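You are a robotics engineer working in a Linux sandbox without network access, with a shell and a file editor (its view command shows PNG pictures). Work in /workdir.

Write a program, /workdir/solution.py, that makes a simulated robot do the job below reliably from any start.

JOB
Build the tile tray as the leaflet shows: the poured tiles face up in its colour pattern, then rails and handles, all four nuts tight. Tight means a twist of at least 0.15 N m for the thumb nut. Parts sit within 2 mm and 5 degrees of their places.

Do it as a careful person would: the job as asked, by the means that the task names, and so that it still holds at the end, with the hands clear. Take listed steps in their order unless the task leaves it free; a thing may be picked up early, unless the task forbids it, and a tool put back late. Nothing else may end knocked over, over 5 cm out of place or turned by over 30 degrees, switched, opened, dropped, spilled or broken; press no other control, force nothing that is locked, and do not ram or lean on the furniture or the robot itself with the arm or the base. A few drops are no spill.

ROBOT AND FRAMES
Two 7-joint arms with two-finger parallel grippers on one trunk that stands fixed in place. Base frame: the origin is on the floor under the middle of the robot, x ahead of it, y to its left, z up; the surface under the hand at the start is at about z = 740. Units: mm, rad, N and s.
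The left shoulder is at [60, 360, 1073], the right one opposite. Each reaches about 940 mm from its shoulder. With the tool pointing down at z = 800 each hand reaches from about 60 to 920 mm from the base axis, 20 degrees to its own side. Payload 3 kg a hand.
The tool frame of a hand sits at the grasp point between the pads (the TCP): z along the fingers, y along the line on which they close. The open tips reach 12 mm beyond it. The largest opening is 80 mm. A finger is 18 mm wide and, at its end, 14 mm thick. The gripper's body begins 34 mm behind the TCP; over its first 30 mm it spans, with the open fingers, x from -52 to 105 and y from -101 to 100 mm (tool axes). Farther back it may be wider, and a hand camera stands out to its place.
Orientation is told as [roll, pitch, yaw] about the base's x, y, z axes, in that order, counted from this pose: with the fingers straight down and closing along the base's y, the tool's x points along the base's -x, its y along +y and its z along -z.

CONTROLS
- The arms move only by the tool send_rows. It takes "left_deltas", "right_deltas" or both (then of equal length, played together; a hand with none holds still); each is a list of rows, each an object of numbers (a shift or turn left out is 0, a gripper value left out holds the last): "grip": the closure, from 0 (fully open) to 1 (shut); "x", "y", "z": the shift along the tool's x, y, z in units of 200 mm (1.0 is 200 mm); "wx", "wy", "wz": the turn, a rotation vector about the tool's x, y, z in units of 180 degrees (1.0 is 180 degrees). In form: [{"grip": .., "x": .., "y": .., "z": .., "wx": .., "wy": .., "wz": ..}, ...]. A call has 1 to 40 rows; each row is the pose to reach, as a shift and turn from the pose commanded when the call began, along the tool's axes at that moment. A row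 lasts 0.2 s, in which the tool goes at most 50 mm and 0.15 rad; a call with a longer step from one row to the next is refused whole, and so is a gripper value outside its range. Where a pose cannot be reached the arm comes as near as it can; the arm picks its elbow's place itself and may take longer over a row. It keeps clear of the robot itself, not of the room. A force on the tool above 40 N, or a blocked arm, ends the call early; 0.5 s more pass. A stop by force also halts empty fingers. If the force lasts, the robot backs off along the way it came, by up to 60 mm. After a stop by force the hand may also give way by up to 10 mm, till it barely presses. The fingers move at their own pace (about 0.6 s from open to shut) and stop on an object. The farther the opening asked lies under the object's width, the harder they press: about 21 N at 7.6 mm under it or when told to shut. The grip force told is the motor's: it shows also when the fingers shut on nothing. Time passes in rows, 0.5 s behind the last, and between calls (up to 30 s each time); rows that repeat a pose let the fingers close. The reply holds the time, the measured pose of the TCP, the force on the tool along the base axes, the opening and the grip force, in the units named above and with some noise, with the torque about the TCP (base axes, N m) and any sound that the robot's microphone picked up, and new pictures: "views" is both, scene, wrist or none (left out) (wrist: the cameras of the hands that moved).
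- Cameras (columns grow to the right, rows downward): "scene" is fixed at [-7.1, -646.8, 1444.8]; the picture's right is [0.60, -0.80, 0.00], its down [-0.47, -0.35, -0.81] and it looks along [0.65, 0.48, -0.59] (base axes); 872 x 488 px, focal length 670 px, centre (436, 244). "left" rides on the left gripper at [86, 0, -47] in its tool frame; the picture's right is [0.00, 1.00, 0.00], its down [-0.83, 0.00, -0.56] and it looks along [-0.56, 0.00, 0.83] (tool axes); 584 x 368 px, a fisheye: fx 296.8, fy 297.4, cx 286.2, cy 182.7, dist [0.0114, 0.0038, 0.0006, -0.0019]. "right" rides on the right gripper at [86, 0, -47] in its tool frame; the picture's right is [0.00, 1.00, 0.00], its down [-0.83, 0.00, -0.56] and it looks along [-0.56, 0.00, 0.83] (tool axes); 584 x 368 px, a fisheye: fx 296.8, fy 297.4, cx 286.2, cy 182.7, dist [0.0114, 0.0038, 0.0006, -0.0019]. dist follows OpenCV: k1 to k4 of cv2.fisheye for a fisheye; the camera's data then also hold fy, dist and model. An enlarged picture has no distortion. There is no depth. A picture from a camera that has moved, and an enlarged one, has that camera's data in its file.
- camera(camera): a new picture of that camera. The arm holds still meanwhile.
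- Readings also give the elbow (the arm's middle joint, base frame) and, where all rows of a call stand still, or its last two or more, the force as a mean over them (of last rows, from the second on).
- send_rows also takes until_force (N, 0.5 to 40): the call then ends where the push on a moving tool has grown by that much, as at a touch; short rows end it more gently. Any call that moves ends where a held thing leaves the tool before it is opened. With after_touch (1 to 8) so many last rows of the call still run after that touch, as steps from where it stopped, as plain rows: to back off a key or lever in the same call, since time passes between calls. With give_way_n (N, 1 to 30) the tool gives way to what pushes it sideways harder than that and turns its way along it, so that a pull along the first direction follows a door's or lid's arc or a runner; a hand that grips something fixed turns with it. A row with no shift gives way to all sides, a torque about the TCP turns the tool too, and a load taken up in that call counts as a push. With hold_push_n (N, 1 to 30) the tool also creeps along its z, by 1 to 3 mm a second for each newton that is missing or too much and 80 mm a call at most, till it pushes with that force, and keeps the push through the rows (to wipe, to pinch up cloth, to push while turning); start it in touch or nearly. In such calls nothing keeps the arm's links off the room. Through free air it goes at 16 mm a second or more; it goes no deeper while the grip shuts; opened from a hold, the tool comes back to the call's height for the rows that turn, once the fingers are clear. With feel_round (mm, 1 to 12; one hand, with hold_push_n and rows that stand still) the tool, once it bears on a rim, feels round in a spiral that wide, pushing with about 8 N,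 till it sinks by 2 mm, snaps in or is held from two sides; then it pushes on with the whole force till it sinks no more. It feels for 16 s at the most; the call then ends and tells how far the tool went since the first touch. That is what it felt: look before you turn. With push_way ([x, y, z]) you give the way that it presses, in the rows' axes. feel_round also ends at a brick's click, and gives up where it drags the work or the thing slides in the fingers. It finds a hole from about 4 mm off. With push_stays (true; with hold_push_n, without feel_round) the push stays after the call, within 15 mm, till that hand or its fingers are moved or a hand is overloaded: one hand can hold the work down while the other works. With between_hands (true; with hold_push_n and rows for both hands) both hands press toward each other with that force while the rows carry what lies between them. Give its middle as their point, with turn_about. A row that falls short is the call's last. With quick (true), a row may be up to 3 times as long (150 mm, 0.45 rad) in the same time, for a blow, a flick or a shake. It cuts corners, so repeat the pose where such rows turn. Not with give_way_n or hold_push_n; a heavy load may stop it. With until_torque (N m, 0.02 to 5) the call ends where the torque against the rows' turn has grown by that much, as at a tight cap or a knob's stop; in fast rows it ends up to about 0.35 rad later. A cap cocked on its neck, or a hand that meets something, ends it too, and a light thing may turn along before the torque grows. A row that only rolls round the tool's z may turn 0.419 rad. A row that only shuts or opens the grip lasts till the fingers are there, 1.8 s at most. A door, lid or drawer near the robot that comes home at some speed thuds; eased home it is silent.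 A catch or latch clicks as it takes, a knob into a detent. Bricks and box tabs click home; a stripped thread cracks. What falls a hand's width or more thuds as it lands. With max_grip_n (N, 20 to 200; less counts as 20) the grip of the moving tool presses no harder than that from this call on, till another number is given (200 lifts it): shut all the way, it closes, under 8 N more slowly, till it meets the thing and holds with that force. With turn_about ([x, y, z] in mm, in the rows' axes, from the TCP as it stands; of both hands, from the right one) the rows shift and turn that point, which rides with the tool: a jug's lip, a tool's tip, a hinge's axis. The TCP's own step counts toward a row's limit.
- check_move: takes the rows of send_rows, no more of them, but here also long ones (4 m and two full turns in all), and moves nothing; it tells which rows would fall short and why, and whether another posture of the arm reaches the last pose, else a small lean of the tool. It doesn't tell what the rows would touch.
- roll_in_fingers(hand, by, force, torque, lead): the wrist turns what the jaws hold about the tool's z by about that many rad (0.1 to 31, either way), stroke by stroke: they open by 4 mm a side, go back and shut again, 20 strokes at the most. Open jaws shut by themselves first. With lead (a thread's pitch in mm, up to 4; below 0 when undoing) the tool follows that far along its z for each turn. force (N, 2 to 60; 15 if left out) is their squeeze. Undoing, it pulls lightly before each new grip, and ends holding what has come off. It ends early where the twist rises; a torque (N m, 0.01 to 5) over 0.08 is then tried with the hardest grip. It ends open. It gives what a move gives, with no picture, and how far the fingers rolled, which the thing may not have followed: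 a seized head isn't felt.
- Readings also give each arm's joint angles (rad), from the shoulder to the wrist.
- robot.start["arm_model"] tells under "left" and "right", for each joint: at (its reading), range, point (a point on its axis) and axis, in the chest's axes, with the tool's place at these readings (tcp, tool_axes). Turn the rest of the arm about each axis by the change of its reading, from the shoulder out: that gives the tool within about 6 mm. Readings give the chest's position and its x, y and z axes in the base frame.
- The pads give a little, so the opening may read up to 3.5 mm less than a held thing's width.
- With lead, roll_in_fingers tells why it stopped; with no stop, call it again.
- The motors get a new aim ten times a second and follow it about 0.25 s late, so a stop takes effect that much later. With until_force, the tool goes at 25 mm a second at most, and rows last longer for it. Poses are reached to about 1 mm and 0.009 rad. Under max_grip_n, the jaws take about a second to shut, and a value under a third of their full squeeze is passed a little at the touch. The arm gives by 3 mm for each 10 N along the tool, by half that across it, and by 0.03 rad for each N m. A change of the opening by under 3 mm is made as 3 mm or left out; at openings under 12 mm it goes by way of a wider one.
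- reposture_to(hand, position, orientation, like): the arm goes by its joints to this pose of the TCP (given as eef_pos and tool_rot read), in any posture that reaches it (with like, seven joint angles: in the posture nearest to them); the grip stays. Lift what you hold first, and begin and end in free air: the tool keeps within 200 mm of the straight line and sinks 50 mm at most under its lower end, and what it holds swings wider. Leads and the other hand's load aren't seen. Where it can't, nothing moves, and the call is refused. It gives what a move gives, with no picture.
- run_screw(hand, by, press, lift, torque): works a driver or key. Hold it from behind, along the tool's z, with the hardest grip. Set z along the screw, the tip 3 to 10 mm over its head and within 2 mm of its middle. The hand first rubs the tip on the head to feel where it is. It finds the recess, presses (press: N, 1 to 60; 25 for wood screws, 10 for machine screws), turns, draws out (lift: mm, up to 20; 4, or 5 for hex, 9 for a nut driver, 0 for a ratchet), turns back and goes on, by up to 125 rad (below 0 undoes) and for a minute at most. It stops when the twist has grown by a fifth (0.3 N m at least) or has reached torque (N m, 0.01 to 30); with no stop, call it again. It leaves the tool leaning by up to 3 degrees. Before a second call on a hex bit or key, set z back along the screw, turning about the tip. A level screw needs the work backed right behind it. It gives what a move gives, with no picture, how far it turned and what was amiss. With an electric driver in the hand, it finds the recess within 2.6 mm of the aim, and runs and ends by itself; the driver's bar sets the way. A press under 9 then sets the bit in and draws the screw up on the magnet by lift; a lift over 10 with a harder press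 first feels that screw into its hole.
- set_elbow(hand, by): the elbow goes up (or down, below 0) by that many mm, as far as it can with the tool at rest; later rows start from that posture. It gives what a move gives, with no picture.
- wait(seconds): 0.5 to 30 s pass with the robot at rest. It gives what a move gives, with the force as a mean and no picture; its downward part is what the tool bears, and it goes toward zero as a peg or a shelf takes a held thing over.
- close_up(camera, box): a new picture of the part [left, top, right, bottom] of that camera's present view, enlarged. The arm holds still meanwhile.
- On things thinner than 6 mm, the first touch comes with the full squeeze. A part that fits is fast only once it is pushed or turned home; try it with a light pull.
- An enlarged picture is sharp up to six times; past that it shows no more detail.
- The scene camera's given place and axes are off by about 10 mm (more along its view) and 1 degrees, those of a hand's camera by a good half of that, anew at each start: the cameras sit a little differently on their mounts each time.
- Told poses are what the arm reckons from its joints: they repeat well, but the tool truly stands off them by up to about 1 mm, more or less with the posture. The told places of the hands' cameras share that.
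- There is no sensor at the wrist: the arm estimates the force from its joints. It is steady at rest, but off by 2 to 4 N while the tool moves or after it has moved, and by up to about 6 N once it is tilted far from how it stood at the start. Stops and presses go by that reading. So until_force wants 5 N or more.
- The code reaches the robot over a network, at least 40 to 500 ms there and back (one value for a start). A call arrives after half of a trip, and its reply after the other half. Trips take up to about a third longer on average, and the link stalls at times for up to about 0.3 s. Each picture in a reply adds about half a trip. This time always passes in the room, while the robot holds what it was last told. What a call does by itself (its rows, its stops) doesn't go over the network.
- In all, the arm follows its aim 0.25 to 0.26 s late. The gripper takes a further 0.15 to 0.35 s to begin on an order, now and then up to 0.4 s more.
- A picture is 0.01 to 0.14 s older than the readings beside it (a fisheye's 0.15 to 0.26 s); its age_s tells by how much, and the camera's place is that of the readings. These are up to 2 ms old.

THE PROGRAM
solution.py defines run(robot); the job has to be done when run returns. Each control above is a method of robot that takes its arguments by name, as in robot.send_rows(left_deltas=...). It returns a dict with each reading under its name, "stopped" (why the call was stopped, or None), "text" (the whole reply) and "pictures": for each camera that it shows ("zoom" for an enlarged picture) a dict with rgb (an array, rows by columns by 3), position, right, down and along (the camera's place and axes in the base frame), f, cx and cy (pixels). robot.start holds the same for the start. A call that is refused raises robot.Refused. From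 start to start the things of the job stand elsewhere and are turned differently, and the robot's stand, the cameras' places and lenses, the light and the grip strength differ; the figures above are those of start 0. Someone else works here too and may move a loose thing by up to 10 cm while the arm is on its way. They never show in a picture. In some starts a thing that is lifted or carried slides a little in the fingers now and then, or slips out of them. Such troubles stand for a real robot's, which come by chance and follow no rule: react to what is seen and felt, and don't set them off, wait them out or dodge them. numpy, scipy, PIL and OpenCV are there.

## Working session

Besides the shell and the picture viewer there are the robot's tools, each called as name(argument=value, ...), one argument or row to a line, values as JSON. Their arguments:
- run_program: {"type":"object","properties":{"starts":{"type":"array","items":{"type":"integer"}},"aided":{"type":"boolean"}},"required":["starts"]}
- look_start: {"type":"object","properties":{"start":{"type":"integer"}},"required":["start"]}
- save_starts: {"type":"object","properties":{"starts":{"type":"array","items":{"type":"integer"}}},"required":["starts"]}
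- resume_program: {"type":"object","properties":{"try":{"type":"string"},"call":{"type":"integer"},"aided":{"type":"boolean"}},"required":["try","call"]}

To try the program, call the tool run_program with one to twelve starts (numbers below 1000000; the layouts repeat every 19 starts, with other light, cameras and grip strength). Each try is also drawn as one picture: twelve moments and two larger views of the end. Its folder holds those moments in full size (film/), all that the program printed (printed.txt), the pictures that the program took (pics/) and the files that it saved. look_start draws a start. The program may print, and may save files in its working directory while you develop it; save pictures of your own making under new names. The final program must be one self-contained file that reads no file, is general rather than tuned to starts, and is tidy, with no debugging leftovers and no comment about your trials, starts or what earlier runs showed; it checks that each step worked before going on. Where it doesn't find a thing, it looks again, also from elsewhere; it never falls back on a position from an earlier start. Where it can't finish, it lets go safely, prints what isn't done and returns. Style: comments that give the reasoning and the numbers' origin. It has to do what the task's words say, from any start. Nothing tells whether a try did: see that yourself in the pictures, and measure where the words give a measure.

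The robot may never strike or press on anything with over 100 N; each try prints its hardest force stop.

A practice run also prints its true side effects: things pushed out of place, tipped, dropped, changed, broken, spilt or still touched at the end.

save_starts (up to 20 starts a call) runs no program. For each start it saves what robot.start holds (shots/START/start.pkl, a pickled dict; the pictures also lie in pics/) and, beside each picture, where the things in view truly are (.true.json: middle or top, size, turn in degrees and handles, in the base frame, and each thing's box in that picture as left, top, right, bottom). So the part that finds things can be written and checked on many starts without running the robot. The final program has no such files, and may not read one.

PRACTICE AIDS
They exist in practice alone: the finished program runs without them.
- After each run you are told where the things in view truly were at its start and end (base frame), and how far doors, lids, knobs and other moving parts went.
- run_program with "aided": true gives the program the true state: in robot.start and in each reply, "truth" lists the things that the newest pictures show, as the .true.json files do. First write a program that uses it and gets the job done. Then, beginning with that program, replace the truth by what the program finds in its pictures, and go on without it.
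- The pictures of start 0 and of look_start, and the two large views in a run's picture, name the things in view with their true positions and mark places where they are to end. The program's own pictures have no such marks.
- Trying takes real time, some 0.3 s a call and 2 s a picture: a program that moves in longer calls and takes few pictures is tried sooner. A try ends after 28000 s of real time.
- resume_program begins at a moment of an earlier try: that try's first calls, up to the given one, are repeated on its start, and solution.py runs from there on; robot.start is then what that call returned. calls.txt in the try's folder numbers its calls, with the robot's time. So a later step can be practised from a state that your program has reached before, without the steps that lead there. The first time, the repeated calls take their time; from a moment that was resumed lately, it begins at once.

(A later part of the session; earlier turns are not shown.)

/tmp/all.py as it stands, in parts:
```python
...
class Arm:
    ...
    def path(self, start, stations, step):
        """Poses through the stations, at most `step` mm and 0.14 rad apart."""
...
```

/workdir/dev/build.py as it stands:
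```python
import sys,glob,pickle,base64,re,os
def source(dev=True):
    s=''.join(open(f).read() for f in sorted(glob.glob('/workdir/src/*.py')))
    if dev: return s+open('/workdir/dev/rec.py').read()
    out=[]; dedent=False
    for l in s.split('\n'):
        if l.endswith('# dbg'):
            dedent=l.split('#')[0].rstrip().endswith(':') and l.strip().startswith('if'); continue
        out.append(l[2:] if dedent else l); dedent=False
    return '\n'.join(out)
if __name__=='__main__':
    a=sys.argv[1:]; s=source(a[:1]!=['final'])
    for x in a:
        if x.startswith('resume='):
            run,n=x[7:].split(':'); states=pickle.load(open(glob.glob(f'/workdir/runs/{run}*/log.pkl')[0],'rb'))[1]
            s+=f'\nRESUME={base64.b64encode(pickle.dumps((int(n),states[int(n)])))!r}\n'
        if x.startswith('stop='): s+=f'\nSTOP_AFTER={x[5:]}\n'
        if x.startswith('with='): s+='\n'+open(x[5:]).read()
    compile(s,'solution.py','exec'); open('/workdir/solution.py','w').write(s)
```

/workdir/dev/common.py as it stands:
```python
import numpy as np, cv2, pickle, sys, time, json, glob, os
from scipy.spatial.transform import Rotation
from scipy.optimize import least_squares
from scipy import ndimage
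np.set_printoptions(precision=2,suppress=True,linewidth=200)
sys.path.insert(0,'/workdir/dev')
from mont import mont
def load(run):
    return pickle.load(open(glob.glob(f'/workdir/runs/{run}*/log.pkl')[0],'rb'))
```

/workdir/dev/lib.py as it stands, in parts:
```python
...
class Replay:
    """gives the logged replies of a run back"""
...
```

```bash
cd /workdir; for r in 134 139; do grep -m1 -B7 -A6 'fell short' runs/016_start$r/trace.txt | cut -c1-190; echo; done; for r in 134 137; do grep -m1 -B9 'shut to 0' runs/016_start$r/trace.txt | cut -c1-190; echo; done
```

```text
191 send_rows right=2 (0.7) 282.1 [759.4, -277.2, 776.3] [0.004, 0.001, 0.531] [-0.9, -0.5, 0.6] 64.0 0.1
192 send_rows right=3 until=9 (0.8) 283.6 [759.4, -277.8, 755.7] [0.004, 0.0, 0.522] [-1.1, -1.1, 2.9] 64.0 0.0
193 send_rows right=1 (0.9) 285.1 [759.5, -278.0, 755.8] [0.002, 0.0, 0.522] [-0.9, -1.4, 2.6] 46.8 37.5
194 send_rows right=4 (1.2) 286.6 [759.0, -277.7, 790.4] [0.004, 0.0, 0.522] [-1.4, 0.1, 1.6] 46.8 37.1
195 close_up camer=right box=[159, 200, 378, 330] (0.8)
##   held 0.90 [0.29 0.04 0.1 ] [ 0.  0. -3.] loose 0.89 [0.5  0.13 0.21] [  1. -11.  -6.]
196 send_rows right=13 (2.2) 289.8 [671.6, 15.0, 806.0] [0.002, -0.002, 1.16] [-1.0, -2.5, -0.1] 46.8 36.9
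## !!! MISHAP the right arm fell short
197 wait secon=0.5 (0.7) 290.9 [671.8, 14.6, 806.4] [0.002, -0.003, 1.16] [-0.4, -1.6, 0.6] 46.8 37.2
198 wait secon=0.5 (0.7) 292.0 [671.9, 14.6, 806.4] [0.002, -0.003, 1.159] [-0.4, -1.5, 0.6] 46.8 36.6
199 send_rows right=3 (0.9) 293.3 [671.6, 14.4, 841.0] [0.002, -0.003, 1.159] [-0.1, -1.0, 0.5] 46.8 37.1
200 send_rows right=7 (1.0) 294.4 [669.4, 18.1, 841.5] [0.002, -0.003, 1.159] [-1.0, -1.5, 0.3] 46.8 36.9
## !!! MISHAP the right arm fell short
201 wait secon=0.5 (0.7) 295.5 [669.4, 18.0, 841.6] [0.002, -0.003, 1.159] [-1.0, -1.6, 0.2] 46.8 36.5

487 send_rows right=4 (0.6) 637.1 [753.9, -271.8, 797.6] [-0.002, 0.0, -0.152] [0.2, 0.4, 0.7] 33.8 0.1
488 send_rows right=3 until=9 (0.7) 638.4 [754.2, -271.8, 777.5] [-0.002, 0.0, -0.152] [-1.1, 0.2, 1.2] 33.8 0.0
489 send_rows right=1 (0.9) 639.6 [754.2, -271.8, 777.0] [-0.002, -0.002, -0.152] [-1.0, 0.3, 1.1] 17.3 33.5
490 send_rows right=4 (0.9) 640.9 [753.7, -271.6, 812.1] [-0.002, 0.0, -0.152] [-2.5, 0.8, -0.8] 17.3 33.7
491 close_up camer=right box=[185, 14, 405, 368] (0.7)
##   held 0.92 [ 0.33 -0.01 -0.17] [ 0. -4. -3.] loose 0.94 [ 0.3  -0.09 -1.18] [ 1.  8. -4.]
492 send_rows right=15 (2.2) 643.9 [649.3, 30.5, 851.7] [-0.002, 0.005, 0.046] [-1.1, -0.1, 0.7] 17.3 33.7
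## !!! MISHAP the right arm fell short
493 wait secon=0.5 (0.7) 645.0 [649.3, 30.4, 852.1] [-0.002, 0.005, 0.048] [-1.3, -0.4, 1.0] 17.3 34.4
494 wait secon=0.5 (0.7) 646.0 [649.3, 30.4, 852.0] [-0.002, 0.005, 0.048] [-1.3, -0.4, 1.0] 17.3 33.7
495 send_rows right=3 (0.9) 647.2 [648.9, 30.2, 887.3] [-0.002, 0.005, 0.048] [-0.5, 2.1, -0.9] 17.3 34.2
496 send_rows right=5 (0.7) 648.1 [648.9, 30.3, 887.2] [-0.002, 0.005, 0.048] [-0.6, 2.2, -0.8] 17.3 34.5
## !!! MISHAP the right arm fell short
497 wait secon=0.5 (0.7) 649.2 [648.9, 30.3, 887.2] [-0.002, 0.005, 0.048] [-0.7, 2.3, -0.9] 17.3 34.4

76 send_rows right=15 (1.7) 122.2 [330.9, -520.1, 1060.6] [0.004, 0.002, -0.002] [-1.4, -1.4, 0.3] 79.8 0.1
77 send_rows left_=12 (1.4) 125.3 [760.2, 541.5, 832.1] [-0.004, -0.004, 0.719] [-0.9, 1.1, -0.4] 80.0 0.0
78 camera camer=left (1.0)
79 close_up camer=left box=[226, 105, 369, 226] (0.7)
##   part True [760.25 542.72 739.69] 41.98 moved [ 0.78  1.15 -0.31]
80 send_rows left_=1 (0.7) 127.2 [760.4, 541.7, 832.4] [-0.004, -0.004, 0.719] [-0.4, 1.9, 0.1] 64.0 0.1
81 send_rows left_=2 (0.5) 128.3 [761.1, 542.8, 777.3] [-0.002, -0.002, 0.733] [0.4, -0.5, -0.8] 64.0 0.0
82 send_rows left_=3 until=9 (0.6) 129.7 [761.4, 543.0, 756.8] [0.0, 0.0, 0.733] [0.6, 1.2, -1.8] 64.0 0.0
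83 send_rows left_=1 (0.5) 131.2 [761.4, 543.0, 756.9] [0.0, -0.002, 0.733] [0.7, 1.2, -1.8] 0.0 26.1
## !!! MISHAP the fingers shut to 0.0 mm on a thing 48.0 mm wide

## pick orange left [748.22 412.79 740.  ] cost 0.50 lean 0.00
45 send_rows left_=13 (1.7) 84.8 [748.2, 413.0, 830.9] [-0.005, 0.0, -1.768] [0.1, -0.9, 0.7] 80.0 0.1
46 camera camer=left (1.1)
47 close_up camer=left box=[217, 99, 364, 223] (1.2)
##   part True [746.31 414.12 739.76] 79.14 moved [-1.91  1.33 -0.24]
48 send_rows left_=1 (0.9) 87.3 [748.2, 412.9, 830.9] [-0.005, 0.0, -1.766] [0.1, -0.8, 0.6] 64.1 0.0
49 send_rows left_=2 (0.9) 88.5 [746.2, 414.1, 775.6] [0.002, -0.001, -1.758] [-1.1, -0.6, -0.1] 64.1 0.1
50 send_rows left_=3 until=9 (1.0) 90.1 [746.0, 414.3, 755.6] [0.0, -0.001, -1.758] [-1.6, 0.1, -0.2] 64.1 0.0
51 send_rows left_=1 (1.0) 91.9 [746.1, 414.5, 755.6] [0.0, -0.001, -1.758] [-1.2, 0.1, -0.4] 0.0 30.6
## !!! MISHAP the fingers shut to 0.0 mm on a thing 48.0 mm wide
```

```bash
cd /workdir; sed -n '/PLACE 12/,/PLACE 17/p' runs/016_start137/trace.txt | grep '^##\|TEXT' | grep -v checkpoint | cut -c1-150
```

```text
## === PLACE 12 rail
## pick rail left [ 621.76 -132.23  740.  ] cost 0.51 lean 0.00
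##   part True [ 623.46 -133.13  739.91] 1.55 moved [ 1.7  -0.9  -0.09]
##   held 0.67 [ 0.38 -0.05  0.06] [0. 4. 3.] loose 0.69 [ 0.36 -0.13  0.12] [0. 5. 3.]
##   held 0.52 [-0.06 -0.    0.01] [0. 1. 0.] loose 0.52 [-0.08  0.    0.32] [ 0. -0.  0.]
##   tray 0.34 [679.17  82.09 739.78] 79.39 moved 3.76
##   tray 0.33 [679.06  82.1  739.83] 79.34 moved 3.57
## !!! MISHAP the tray isn't where it was
## set down rail [520. 160. 740.]
## survey True {}
## pick rail right [520.12 158.95 740.  ] cost 0.51 lean 0.00
##   part True [519.64 160.39 739.88] -89.80 moved [-0.48  1.44 -0.12]
##   held 0.50 [-0.07  0.01  0.03] [-0.  1. -1.] loose 0.52 [ 0.55 -0.01  0.41] [ 0. -2. -1.]
##   held 0.65 [-0.03 -0.08  0.03] [ 0. -0. -1.] loose 0.67 [ 0.63 -0.17  0.09] [ 0. -1. -1.]
##   tray 0.71 [677.9   81.41 739.81] 78.90 moved 1.88
##   lowered 3.16 [ 0.3  -0.03  0.55] [1. 0. 6.]
##   tray 0.70 [678.19  81.81 739.76] 78.81 moved 0.75
##   seated 0.95 4.25 [-2.09 -1.08  0.08] [-33. -20.  -8.]
## === PLACE 13 rail
## pick rail left [874.13 129.29 740.  ] cost 3.60 lean 22.00
##   part True [874.82 131.41 740.04] 84.32 moved [0.7  2.12 0.04]
##   held 0.29 [ 0.07 -0.05  0.05] [ 0. -2. -3.] loose 0.72 [-0.39 -0.75 -3.13] [  1. -34.   1.]
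## set down rail [820. 360. 740.]
## pick rail left [819.98 360.53 740.  ] cost 0.33 lean 0.00
##   part True [818.69 360.35 740.08] 90.25 moved [-1.28 -0.18  0.08]
##   held 0.70 [ 0.11 -0.06  0.01] [0. 1. 5.] loose 0.70 [ 0.08 -0.1  -0.12] [0. 3. 5.]
##   held 0.68 [-0.01 -0.01  0.01] [0. 1. 0.] loose 0.68 [-0.04 -0.01 -0.32] [0. 4. 0.]
##   tray 0.47 [678.17  80.58 740.58] 78.74 moved 1.61
##   lowered 3.60 [0.13 0.13 0.32] [ 2.  0. -5.]
##   tray 0.70 [678.97  80.66 740.59] 78.61 moved 1.14
##   seated 0.91 6.85 [3.44 1.6  1.63] [ 48.  24. -10.]
## === PLACE 14 handle
## pick handle right [ 694.22 -454.33  740.  ] cost 0.55 lean 0.00
##   part True [ 695.02 -454.44  739.51] 38.75 moved [ 0.81 -0.11 -0.49]
##   held 0.82 [ 0.03 -0.01 -0.11] [ 0. -2. -2.] loose 0.83 [ 0.   -0.19 -0.99] [-0.  8. -4.]
##   held 0.71 [-0.06 -0.05 -0.23] [ 0.  1. -0.] loose 0.71 [-0.02 -0.19 -0.54] [-0. -0. -1.]
##   tray 0.65 [676.44  82.53 740.07] 78.88 moved 3.93
##   lowered 1.00 [-1.08  0.17 11.17] [-2. -4. -3.]
##   held 0.75 [-0.04 -0.05 -0.27] [ 0. -2.  1.] loose 0.75 [-0.01 -0.14 -0.45] [-1. -1.  0.]
##   tray 0.52 [677.3   81.8  739.43] 78.84 moved 1.40
##   lowered 1.00 [0.12 0.52 0.2 ] [ 1. -4.  1.]
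##   tray 0.71 [677.41  81.24 740.14] 78.76 moved 1.06
##   seated 0.87 1.99 [-0.23 -0.44 -1.29] [-0. -6. -0.]
## === PLACE 15 handle
## pick handle right [ 654.39 -284.89  740.  ] cost -0.02 lean 0.00
##   part True [ 654.97 -283.52  739.79] 165.90 moved [ 0.58  1.37 -0.21]
##   held 0.96 [-0.56 -0.03 -0.33] [ 0. -9.  2.] loose 0.99 [-0.54 -0.01 -0.92] [ 0. -4.  3.]
## set down handle [ 600. -180.  740.]
## pick handle left [ 600.52 -180.15  740.  ] cost 0.88 lean 0.00
##   part True [ 601.14 -182.65  739.81] -0.09 moved [ 0.62 -2.5  -0.19]
##   held 0.84 [ 1.04 -0.11 -0.07] [ 0. -1.  5.] loose 0.88 [ 1.14 -0.15 -0.63] [ 0. -2.  5.]
##   held 0.90 [-0.   -0.01 -0.18] [ 0. -5. -0.] loose 0.92 [-0.01 -0.03 -1.23] [ 0.  6. -1.]
##   tray 0.58 [678.8   80.49 739.43] 78.48 moved 2.45
##   lowered 1.00 [-0.29  0.55 -0.57] [-0. -2.  3.]
##   tray 0.61 [678.16  80.93 739.45] 78.59 moved 1.08
##   seated 0.85 1.18 [ 0.25  0.37 -0.38] [13.  0. -7.]
## === PLACE 16 nut
## pick nut right [ 746.37 -351.82  740.  ] cost 0.43 lean 0.00
##   part True [ 746.69 -352.02  739.99] 1.64 moved [ 0.32 -0.2  -0.01]
##   held 0.38 [-0.33 -0.01 -0.13] [0. 0. 0.] loose 0.49 [ 2.16 -0.06 -1.22] [0. 0. 0.]
##   held 0.66 [-0.09 -0.01 -0.1 ] [0. 0. 0.] loose 0.56 [ 0.43 -0.06 -0.47] [0. 0. 0.]
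##   tray 0.44 [678.28  80.37 740.24] 78.38 moved 1.39
##   nut [ 0.2   0.48 -4.57] [2. 4. 1.]
    TEXT fingers rolled: 18.85 | strokes: 7
##   rolled 18.85 None [563.3 -17.3 792.4]
    TEXT fingers rolled: 15.708 | strokes: 6
##   rolled 15.71 None [563.8 -18.3 790.2]
    TEXT fingers rolled: 3.665 | strokes: 5 | stopped: the twist at the wrist rose to the torque asked for
##   rolled 3.67 the twist at the wrist rose to the torque asked for [563.9 -18.4 789.7]
##   tray 0.54 [677.42  80.5  739.99] 79.11 moved 4.15
##   seated 0.74 1.13 [-0.74  0.66  0.54] [0. 0. 0.]
## === PLACE 17 nut
```

```bash
cd /workdir; python3 - <<'E'
import sys; sys.path.insert(0,'dev')
from lib import *
for run,ns in(('016_start134',(0,30,60,120,170,194,196,200)),('016_start139',(0,30,60,400,450,490,492,496))):
    r=Replay(run)
    for n in ns:
        while 'right_joint angles' not in r.log[n][2]: n+=1
        d=r.log[n][2]; print(n,d['right_eef_pos'],d['right_joint angles'],d['right_elbow'],'L',d['left_elbow'])
    print([l for l in r.log[ns[-2]][2]['text'].split('\n') if not l.startswith(('left_','right_','chest'))])
print(Replay('016_start134').log[0][2]['arm_model']['right']['range'])
E
```

```text
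0 [537.1, -122.1, 982.3] [0.38, 0.066, 0.082, 2.231, -0.007, 0.845, 0.468] [153.1, -315.1, 1382.8] L [-13.0, 358.1, 1391.1]
31 [329.9, -520.1, 1060.2] [0.278, -0.993, -0.717, 2.733, -0.606, 1.316, 0.005] [-146.9, -474.9, 1298.0] L [335.9, 322.0, 1243.0]
60 [759.7, -279.8, 772.6] [0.511, 0.974, -0.49, 1.489, 0.555, 0.822, -0.705] [342.9, -246.1, 1190.0] L [-74.0, 277.9, 1359.9]
121 [331.3, -519.6, 1059.9] [0.522, -1.194, -0.871, 2.7, -0.791, 1.496, 0.185] [-146.0, -552.1, 1239.1] L [240.1, 389.9, 1344.0]
172 [331.3, -519.6, 1060.0] [0.52, -1.19, -0.869, 2.7, -0.787, 1.492, 0.183] [-145.9, -551.0, 1240.0] L [279.1, 357.2, 1315.9]
194 [759.0, -277.7, 790.4] [2.546, -1.197, -2.162, 1.461, -1.07, 1.075, 0.098] [356.0, -478.0, 1146.0] L [-35.9, 219.0, 1351.8]
196 [671.6, 15.0, 806.0] [2.859, -1.716, -1.553, 1.379, -1.716, 1.559, -0.065] [383.1, -367.9, 1029.0] L [-35.9, 220.0, 1351.9]
200 [669.4, 18.1, 841.5] [2.859, -1.613, -1.583, 1.393, -1.607, 1.548, -0.049] [386.0, -368.9, 1059.0] L [-36.0, 219.8, 1351.9]
['time_s: 289.8', 'right hand out of reach, approached as far as the arm can: row 10 (row 10: joint 1, 2 at its end (1 is at the shoulder); short by 43.0 mm and 0.087 rad)', "right joints allow a turn about the tool's z of: [2.094, -3.491]"]
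0 [590.5, -209.6, 1039.4] [0.192, 0.044, 0.084, 2.101, -0.005, 0.998, 0.279] [153.0, -334.9, 1385.0] L [98.0, 354.0, 1397.1]
31 [330.7, -520.4, 1059.8] [0.199, -0.941, -0.656, 2.742, -0.546, 1.271, -0.049] [-141.9, -452.0, 1312.0] L [357.1, 328.0, 1206.0]
60 [330.3, -519.9, 1060.7] [0.323, -1.019, -0.747, 2.724, -0.635, 1.346, 0.038] [-147.7, -488.0, 1290.0] L [292.9, 346.9, 1301.1]
401 [329.9, -519.9, 1060.4] [0.304, -1.012, -0.735, 2.731, -0.627, 1.332, 0.021] [-147.8, -483.0, 1292.1] L [284.2, 286.9, 1299.0]
450 [329.7, -519.7, 1059.9] [0.4, -1.087, -0.799, 2.719, -0.702, 1.4, 0.101] [-149.9, -513.0, 1271.0] L [296.0, 298.0, 1290.1]
490 [753.7, -271.6, 812.1] [2.583, -1.084, -2.236, 1.508, -0.949, 1.031, 0.754] [351.1, -466.2, 1175.8] L [-112.0, 356.1, 1351.0]
492 [649.3, 30.5, 851.7] [2.859, -1.606, -1.567, 1.443, -1.602, 1.574, 1.115] [385.9, -369.0, 1062.2] L [-112.0, 356.1, 1351.0]
496 [648.9, 30.3, 887.2] [2.859, -1.494, -1.599, 1.443, -1.487, 1.557, 1.112] [386.0, -368.9, 1095.0] L [-112.0, 356.1, 1351.0]
['time_s: 643.9', 'right hand out of reach, approached as far as the arm can: row 10 (row 10: joint 1 at its end (1 is at the shoulder); short by 20.0 mm and 0.017 rad)', "right joints allow a turn about the tool's z of: [0.873, -4.712]"]
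[[-2.86234, 2.86234], [-1.72788, 1.72788], [-2.86234, 2.86234], [0.10472, 3.03687], [-2.86234, 2.86234], [-0.57596, 3.12414], [-3.64774, 2.07694]]
```

```bash
cd /workdir && ls && wc -l src/*.py dev/*.py && cat src/0_head.py src/a_geometry.py src/b_parts.py
```

```text
dev
pics
runs
shots
solution.py
src
start0
t1.py
t2.py
t3.py
t4.py
t5.py
t6.py
t7.py
t8.py
view
    32 src/0_head.py
   147 src/a_geometry.py
   117 src/b_parts.py
   216 src/c_camera.py
   295 src/d_table.py
   181 src/e_arm.py
   247 src/f_plan.py
   482 src/g_job.py
    19 dev/build.py
     9 dev/common.py
    45 dev/dims.py
    26 dev/e1.py
    37 dev/e2.py
    10 dev/e3.py
    51 dev/lib.py
    42 dev/mock.py
    12 dev/mont.py
     9 dev/parts0.py
    91 dev/parts1.py
    52 dev/rec.py
    25 dev/sv.py
    38 dev/vx.py
    82 dev/x4.py
    59 dev/x5.py
    63 dev/x6.py
    32 dev/x7.py
    36 dev/x8.py
    34 dev/xcal.py
    54 dev/xlib.py
  2543 total
"""Builds the poured tile tray."""

import itertools
from collections import Counter, namedtuple
from functools import cached_property, lru_cache

import cv2
import numpy as np
from scipy import ndimage
from scipy.optimize import least_squares
from scipy.spatial.transform import Rotation

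# Typical colours of each material as the hand cameras show them: facing up, in shade, and
# further ones such as pale marbling or glare. Only their ratios to the table's are used.
PALETTE = {
    "table": ((105, 135, 108), (105, 135, 108), (45, 60, 46), (70, 92, 72), (165, 188, 162)),
    "wood": ((185, 148, 92), (125, 103, 52)),
    "white": ((193, 190, 175), (150, 147, 130), (125, 122, 115)),
    "walnut": ((125, 88, 64), (62, 48, 34)),
    "strap": ((58, 56, 54), (32, 33, 30), (80, 78, 76)),
    "brass": ((215, 172, 62), (110, 95, 25), (240, 215, 110)),
    "orange": ((215, 130, 60), (215, 130, 60), (160, 85, 35)),
    "magenta": ((190, 65, 110), (190, 65, 110), (205, 130, 155), (120, 30, 65)),
    "teal": ((55, 145, 148), (55, 145, 148), (125, 180, 178), (25, 85, 90)),
    "purple": ((110, 72, 150), (110, 72, 150), (150, 125, 175), (60, 40, 100)),
    # These only serve to predict edges: no pixel is sorted under them.
    "steel": ((175, 172, 162), (175, 172, 162)),
    "hole": ((25, 17, 12), (25, 17, 12)),
    "paper": ((200, 195, 180), (200, 195, 180)),
    "robot": ((60, 60, 60), (60, 60, 60)),
}
MATERIAL = {name: number for number, name in enumerate(PALETTE)}
# ----------------------------------------------------------------------------
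# Poses (4 x 4 matrices, mm)
# ----------------------------------------------------------------------------

# The tool's axes with the fingers straight down and closing along the base's y.
DOWN = np.diag([-1.0, 1.0, -1.0])
UP = np.array([0.0, 0.0, 1.0])


def frame(position=(0, 0, 0), axes=None):
    pose = np.eye(4)
    pose[:3, 3] = position
    if axes is not None:
        pose[:3, :3] = axes
    return pose


def turn(vector):
    """The rotation matrix of a rotation vector."""
    return cv2.Rodrigues(np.asarray(vector, float))[0]


def turn_of(axes):
    """The rotation vector of a rotation matrix."""
    return Rotation.from_matrix(axes).as_rotvec()


def level(x, y, z, yaw=0.0):
    """The pose of a thing that lies level."""
    return frame((x, y, z), turn((0, 0, yaw)))


def upright(position, yaw=0.0, pitch=0.0):
    """A tool pose. At yaw 0 the camera is on the robot's side of the fingers;
    a positive pitch raises the camera and makes it look down more steeply."""
    return frame(position, turn((0, 0, yaw)) @ turn((0, pitch, 0)) @ DOWN)


def inverse(pose):
    return frame(-pose[:3, :3].T @ pose[:3, 3], pose[:3, :3].T)


def apply(pose, points):
    return np.asarray(points, float) @ pose[:3, :3].T + pose[:3, 3]


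def shifted(pose, shift):
    return frame(pose[:3, 3] + shift, pose[:3, :3])


def raised(pose, height):
    return shifted(pose, UP * height)


def yaw_of(pose):
    return np.arctan2(pose[1, 0], pose[0, 0])


def tilt_of(pose):
    return np.arccos(np.clip(pose[2, 2], -1, 1))


def wrap(angle, period=2 * np.pi):
    return (angle + period / 2) % period - period / 2


def unit(vector):
    return vector / np.maximum(np.linalg.norm(vector, axis=-1, keepdims=True), 1e-9)


def apart(a, b):
    """The level distance between two poses."""
    return float(np.linalg.norm(a[:2, 3] - b[:2, 3]))


# ----------------------------------------------------------------------------
# Shapes: lists of convex solids whose faces carry a material
# ----------------------------------------------------------------------------

class Solid:
    """A convex body between two rings of corners."""

    def __init__(self, first, second, material):
        count = len(first)
        self.corners = np.vstack([first, second]).astype(float)
        faces = [[i, (i + 1) % count, count + (i + 1) % count, count + i] for i in range(count)]
        faces += [list(range(count)), list(range(count, 2 * count))]
        self.material = material
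        self.middle = self.corners.mean(0)
        self.radius = np.linalg.norm(self.corners - self.middle, axis=1).max()
        planes, faces_at = [], {}
        for index, face in enumerate(faces):
            ring = self.corners[face]
            normal = unit(np.cross(ring, np.roll(ring, -1, 0)).sum(0))
            normal *= np.sign(normal @ (ring[0] - self.middle))
            planes.append([*normal, normal @ ring[0]])
            for pair in zip(face, face[1:] + face[:1]):
                faces_at.setdefault(tuple(sorted(pair)), []).append(index)
        self.planes = np.array(planes)
        self.edges = np.array(list(faces_at))
        self.edge_faces = np.array(list(faces_at.values()))

    def moved(self, pose):
        return Solid(*np.split(apply(pose, self.corners), 2), self.material)

    def looks(self, pose):
        """For each face its row of TINTS: faces that don't point up lie in shade."""
        return 2 * MATERIAL[self.material] + (self.planes[:, :3] @ pose[2, :3] < 0.5)

    def entry(self, eye, rays):
        """How far each ray goes till it enters (inf if it misses), and through which face."""
        slope = rays @ self.planes[:, :3].T
        slope[np.abs(slope) < 1e-9] = 1e-9
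        reach = (self.planes[:, 3] - self.planes[:, :3] @ eye) / slope
        entering = np.where(slope < 0, reach, -np.inf)
        near, far = entering.max(1), np.where(slope > 0, reach, np.inf).min(1)
        return np.where((near < far) & (near > 0), near, np.inf), entering.argmax(1)

    def top(self, pose, spots, margin):
        """The height of the solid, grown by `margin`, over level spots (-inf beside it)."""
        normals = self.planes[:, :3] @ pose[:3, :3].T
        sideways = np.linalg.norm(normals[:, :2], axis=1)
        room = self.planes[:, 3] + normals @ pose[:3, 3] + margin * sideways - spots @ normals[:, :2].T
        rise = np.where(np.abs(normals[:, 2]) < 1e-6, 1e-6, normals[:, 2])
        top, bottom = (room / rise)[:, rise > 0].min(1), (room / rise)[:, rise < 0].max(1)
        return np.where(top >= bottom, top, -np.inf)


def prism(outline, z0, z1, material, taper=1.0):
    outline = np.asarray(outline, float)
    middle = outline.mean(0)
    return Solid(np.insert(outline, 2, z0, 1), np.insert(middle + (outline - middle) * taper, 2, z1, 1), material)


def rectangle(length, width, x=0.0, y=0.0):
    return np.array([[-1, -1], [1, -1], [1, 1], [-1, 1]]) * [length / 2, width / 2] + [x, y]


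def circle(diameter, x=0.0, y=0.0, count=20):
    angles = np.arange(count) * 2 * np.pi / count
    return np.column_stack([np.cos(angles), np.sin(angles)]) * diameter / 2 + [x, y]


def extruded(profile, axis, start, end, material):
    """A bar along x (axis 0) or y (axis 1) with a profile given as (across, z)."""
    profile = np.asarray(profile, float)
    return Solid(np.insert(profile, axis, start, 1), np.insert(profile, axis, end, 1), material)


# ----------------------------------------------------------------------------
# The kit, as measured in calibrated close-ups. Each part's origin is the middle of
# its underside, with x along its length.
# ----------------------------------------------------------------------------

TABLE_Z = 740.0
FLOOR = 12.0                 # the base board's top over the table: 10 mm on 2 mm feet
PITCH = 53.0                 # of the pockets; 4 mm ridges leave 49 mm for a 48 mm tile
STUD_X, STUD_Y, STUD_TOP = 119.0, 93.0, 41.0
TILE_WIDTH, TILE_HEIGHT = 48.0, 8.4
RAIL_HEIGHT, HANDLE_HEIGHT, HANDLE_FOOT, BAR_WIDTH = 16.0, 36.0, 4.0, 18.0
NUT_WIDTH, NUT_HEIGHT = 21.0, 15.0
TIP = 12.0                   # the fingertips reach this far beyond the TCP

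# The leaflet's rows in the order of its steps 2 to 4, each from left to right. Half a turn
# of the tray gives the same pattern, so either long side may count as the back.
PATTERN = (("orange", "magenta", "teal", "purple"),
           ("magenta", "teal", "teal", "magenta"),
           ("purple", "teal", "magenta", "orange"))
COLOURS = ("orange", "magenta", "teal", "purple")


def tray_shape():
    floor = FLOOR - 0.2
    shape = [prism(rectangle(257.8, 204.2), 1.7, floor, "wood")]
    ridge = np.array([[-2, 0], [2, 0], [2, 4.2], [1, 5.9], [-1, 5.9], [-2, 4.2]]) + [0, floor]
    for line in np.arange(-2, 2.1) * PITCH:
        shape.append(extruded(ridge + [line, 0], 1, -1.5 * PITCH - 2, 1.5 * PITCH + 2, "white"))
    for line in np.arange(-1.5, 1.6) * PITCH:
        shape.append(extruded(ridge + [line, 0], 0, -2 * PITCH - 2, 2 * PITCH + 2, "white"))
    for end in (-1, 1):
        shape.append(prism(rectangle(19, 166, end * 119.3), floor, FLOOR + 14.5, "walnut"))
    return shape + [solid for end in (-1, 1) for side in (-1, 1) for solid in stud_shape(end * STUD_X, side * STUD_Y)]


def stud_shape(x, y):
    outline = circle(6.0, x, y, 12)
    return [prism(outline, FLOOR - 0.2, STUD_TOP - 1.7, "steel"),
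            prism(outline, STUD_TOP - 1.7, STUD_TOP - 0.2, "steel", taper=0.6)]


def tile_shape(colour):
    corner = np.array([[24, 21.8], [23.35, 23.35], [21.8, 24]])
    outline = np.vstack([corner @ turn((0, 0, quarter * np.pi / 2))[:2, :2].T for quarter in range(4)])
    return [prism(outline, 0.2, TILE_HEIGHT - 0.6, "white"), prism(outline, TILE_HEIGHT - 0.6, TILE_HEIGHT, colour)]


def rail_shape():
    holes = [prism(circle(7.6, end * STUD_X, 0, 16), -0.02, RAIL_HEIGHT - 0.08, "hole") for end in (-1, 1)]
    return [prism(rectangle(257.6, 17.7), 0, RAIL_HEIGHT - 0.1, "walnut"), *holes]


def handle_shape():
    shape = [prism(rectangle(99.6, 17.8), HANDLE_HEIGHT - 5, HANDLE_HEIGHT, "strap")]
    for end in (-1, 1):
        riser = np.array([[60.4, HANDLE_FOOT], [54.4, HANDLE_FOOT], [43.8, 35], [49.8, 35]]) * [end, 1]
        shape.append(prism(rectangle(47.6, 17.8, end * 78.2), 0, HANDLE_FOOT, "strap"))
        shape.append(extruded(riser, 1, -8.9, 8.9, "strap"))
    return shape


def nut_shape():
    return [prism(circle(20.8, count=24), 0, 12.8, "brass"), prism(circle(18.2, count=24), 12.8, 15, "brass")]


def leaflet_shape(lean):
    """The sheet, 420 x 300 mm, with the room above its stand's foot, which reaches 195 mm back.
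    The origin is the middle of its lower edge, y points backwards."""
    return [extruded([[0, 0], [195, 0], [195, 5], [300 * np.sin(lean), 300 * np.cos(lean)]], 0, -210, 210, "paper")]


@lru_cache(maxsize=None)
def finger_shape(gap):
    """What the hand hides from its own camera, in the tool's frame and a little oversize."""
    shape = [prism(rectangle(90, 210), -90, -31, "robot")]
    for side in (-1, 1):
        for profile in ([[0, 12.3], [15, 12.3], [15, -7], [0, -7]], [[8, -3], [15, -3], [28, -20], [28, -40], [8, -40]]):
            shape.append(extruded((np.array(profile) + [gap / 2, 0]) * [side, 1], 0, -11, 11, "robot"))
    return shape


SHAPES = {"tray": tray_shape(), "rail": rail_shape(), "handle": handle_shape(), "nut": nut_shape(),
          "leaflet": leaflet_shape(np.radians(25)), **{colour: tile_shape(colour) for colour in COLOURS}}
CORNERS = {kind: np.vstack([solid.corners for solid in shape]) for kind, shape in SHAPES.items()}


@lru_cache(maxsize=None)
def masking_shape(kind):
    """A box, 4 mm oversize, that covers a held part in pictures."""
    length, width, height = CORNERS[kind].max(0)
    return [prism(rectangle(2 * length + 8, 2 * width + 8), -4, height + 4, "robot")]


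class Place(namedtuple("Place", "kind x y z yaw")):
    """Where a part belongs, in the tray's frame."""

    @property
    def pose(self):
        return level(*self[1:])


# In the leaflet's order: the tiles row by row, the side rails, the handles, the nuts.
PLACES = (
    [Place(colour, (column - 1.5) * PITCH, (1 - row) * PITCH, FLOOR, 0)
     for row, colours in enumerate(PATTERN) for column, colour in enumerate(colours)]
    + [Place("rail", 0, side * STUD_Y, FLOOR, 0) for side in (1, -1)]
    + [Place("handle", end * STUD_X, 0, FLOOR + RAIL_HEIGHT, np.pi / 2) for end in (-1, 1)]
    + [Place("nut", end * STUD_X, side * STUD_Y, FLOOR + RAIL_HEIGHT + HANDLE_FOOT, 0)
       for end, side in ((-1, 1), (1, -1), (1, 1), (-1, -1))])


@lru_cache(maxsize=None)
def assembly(places):
    """The tray with the parts of these places, as one shape."""
    return SHAPES["tray"] + [solid.moved(place.pose) for place in places for solid in SHAPES[place.kind]]
```

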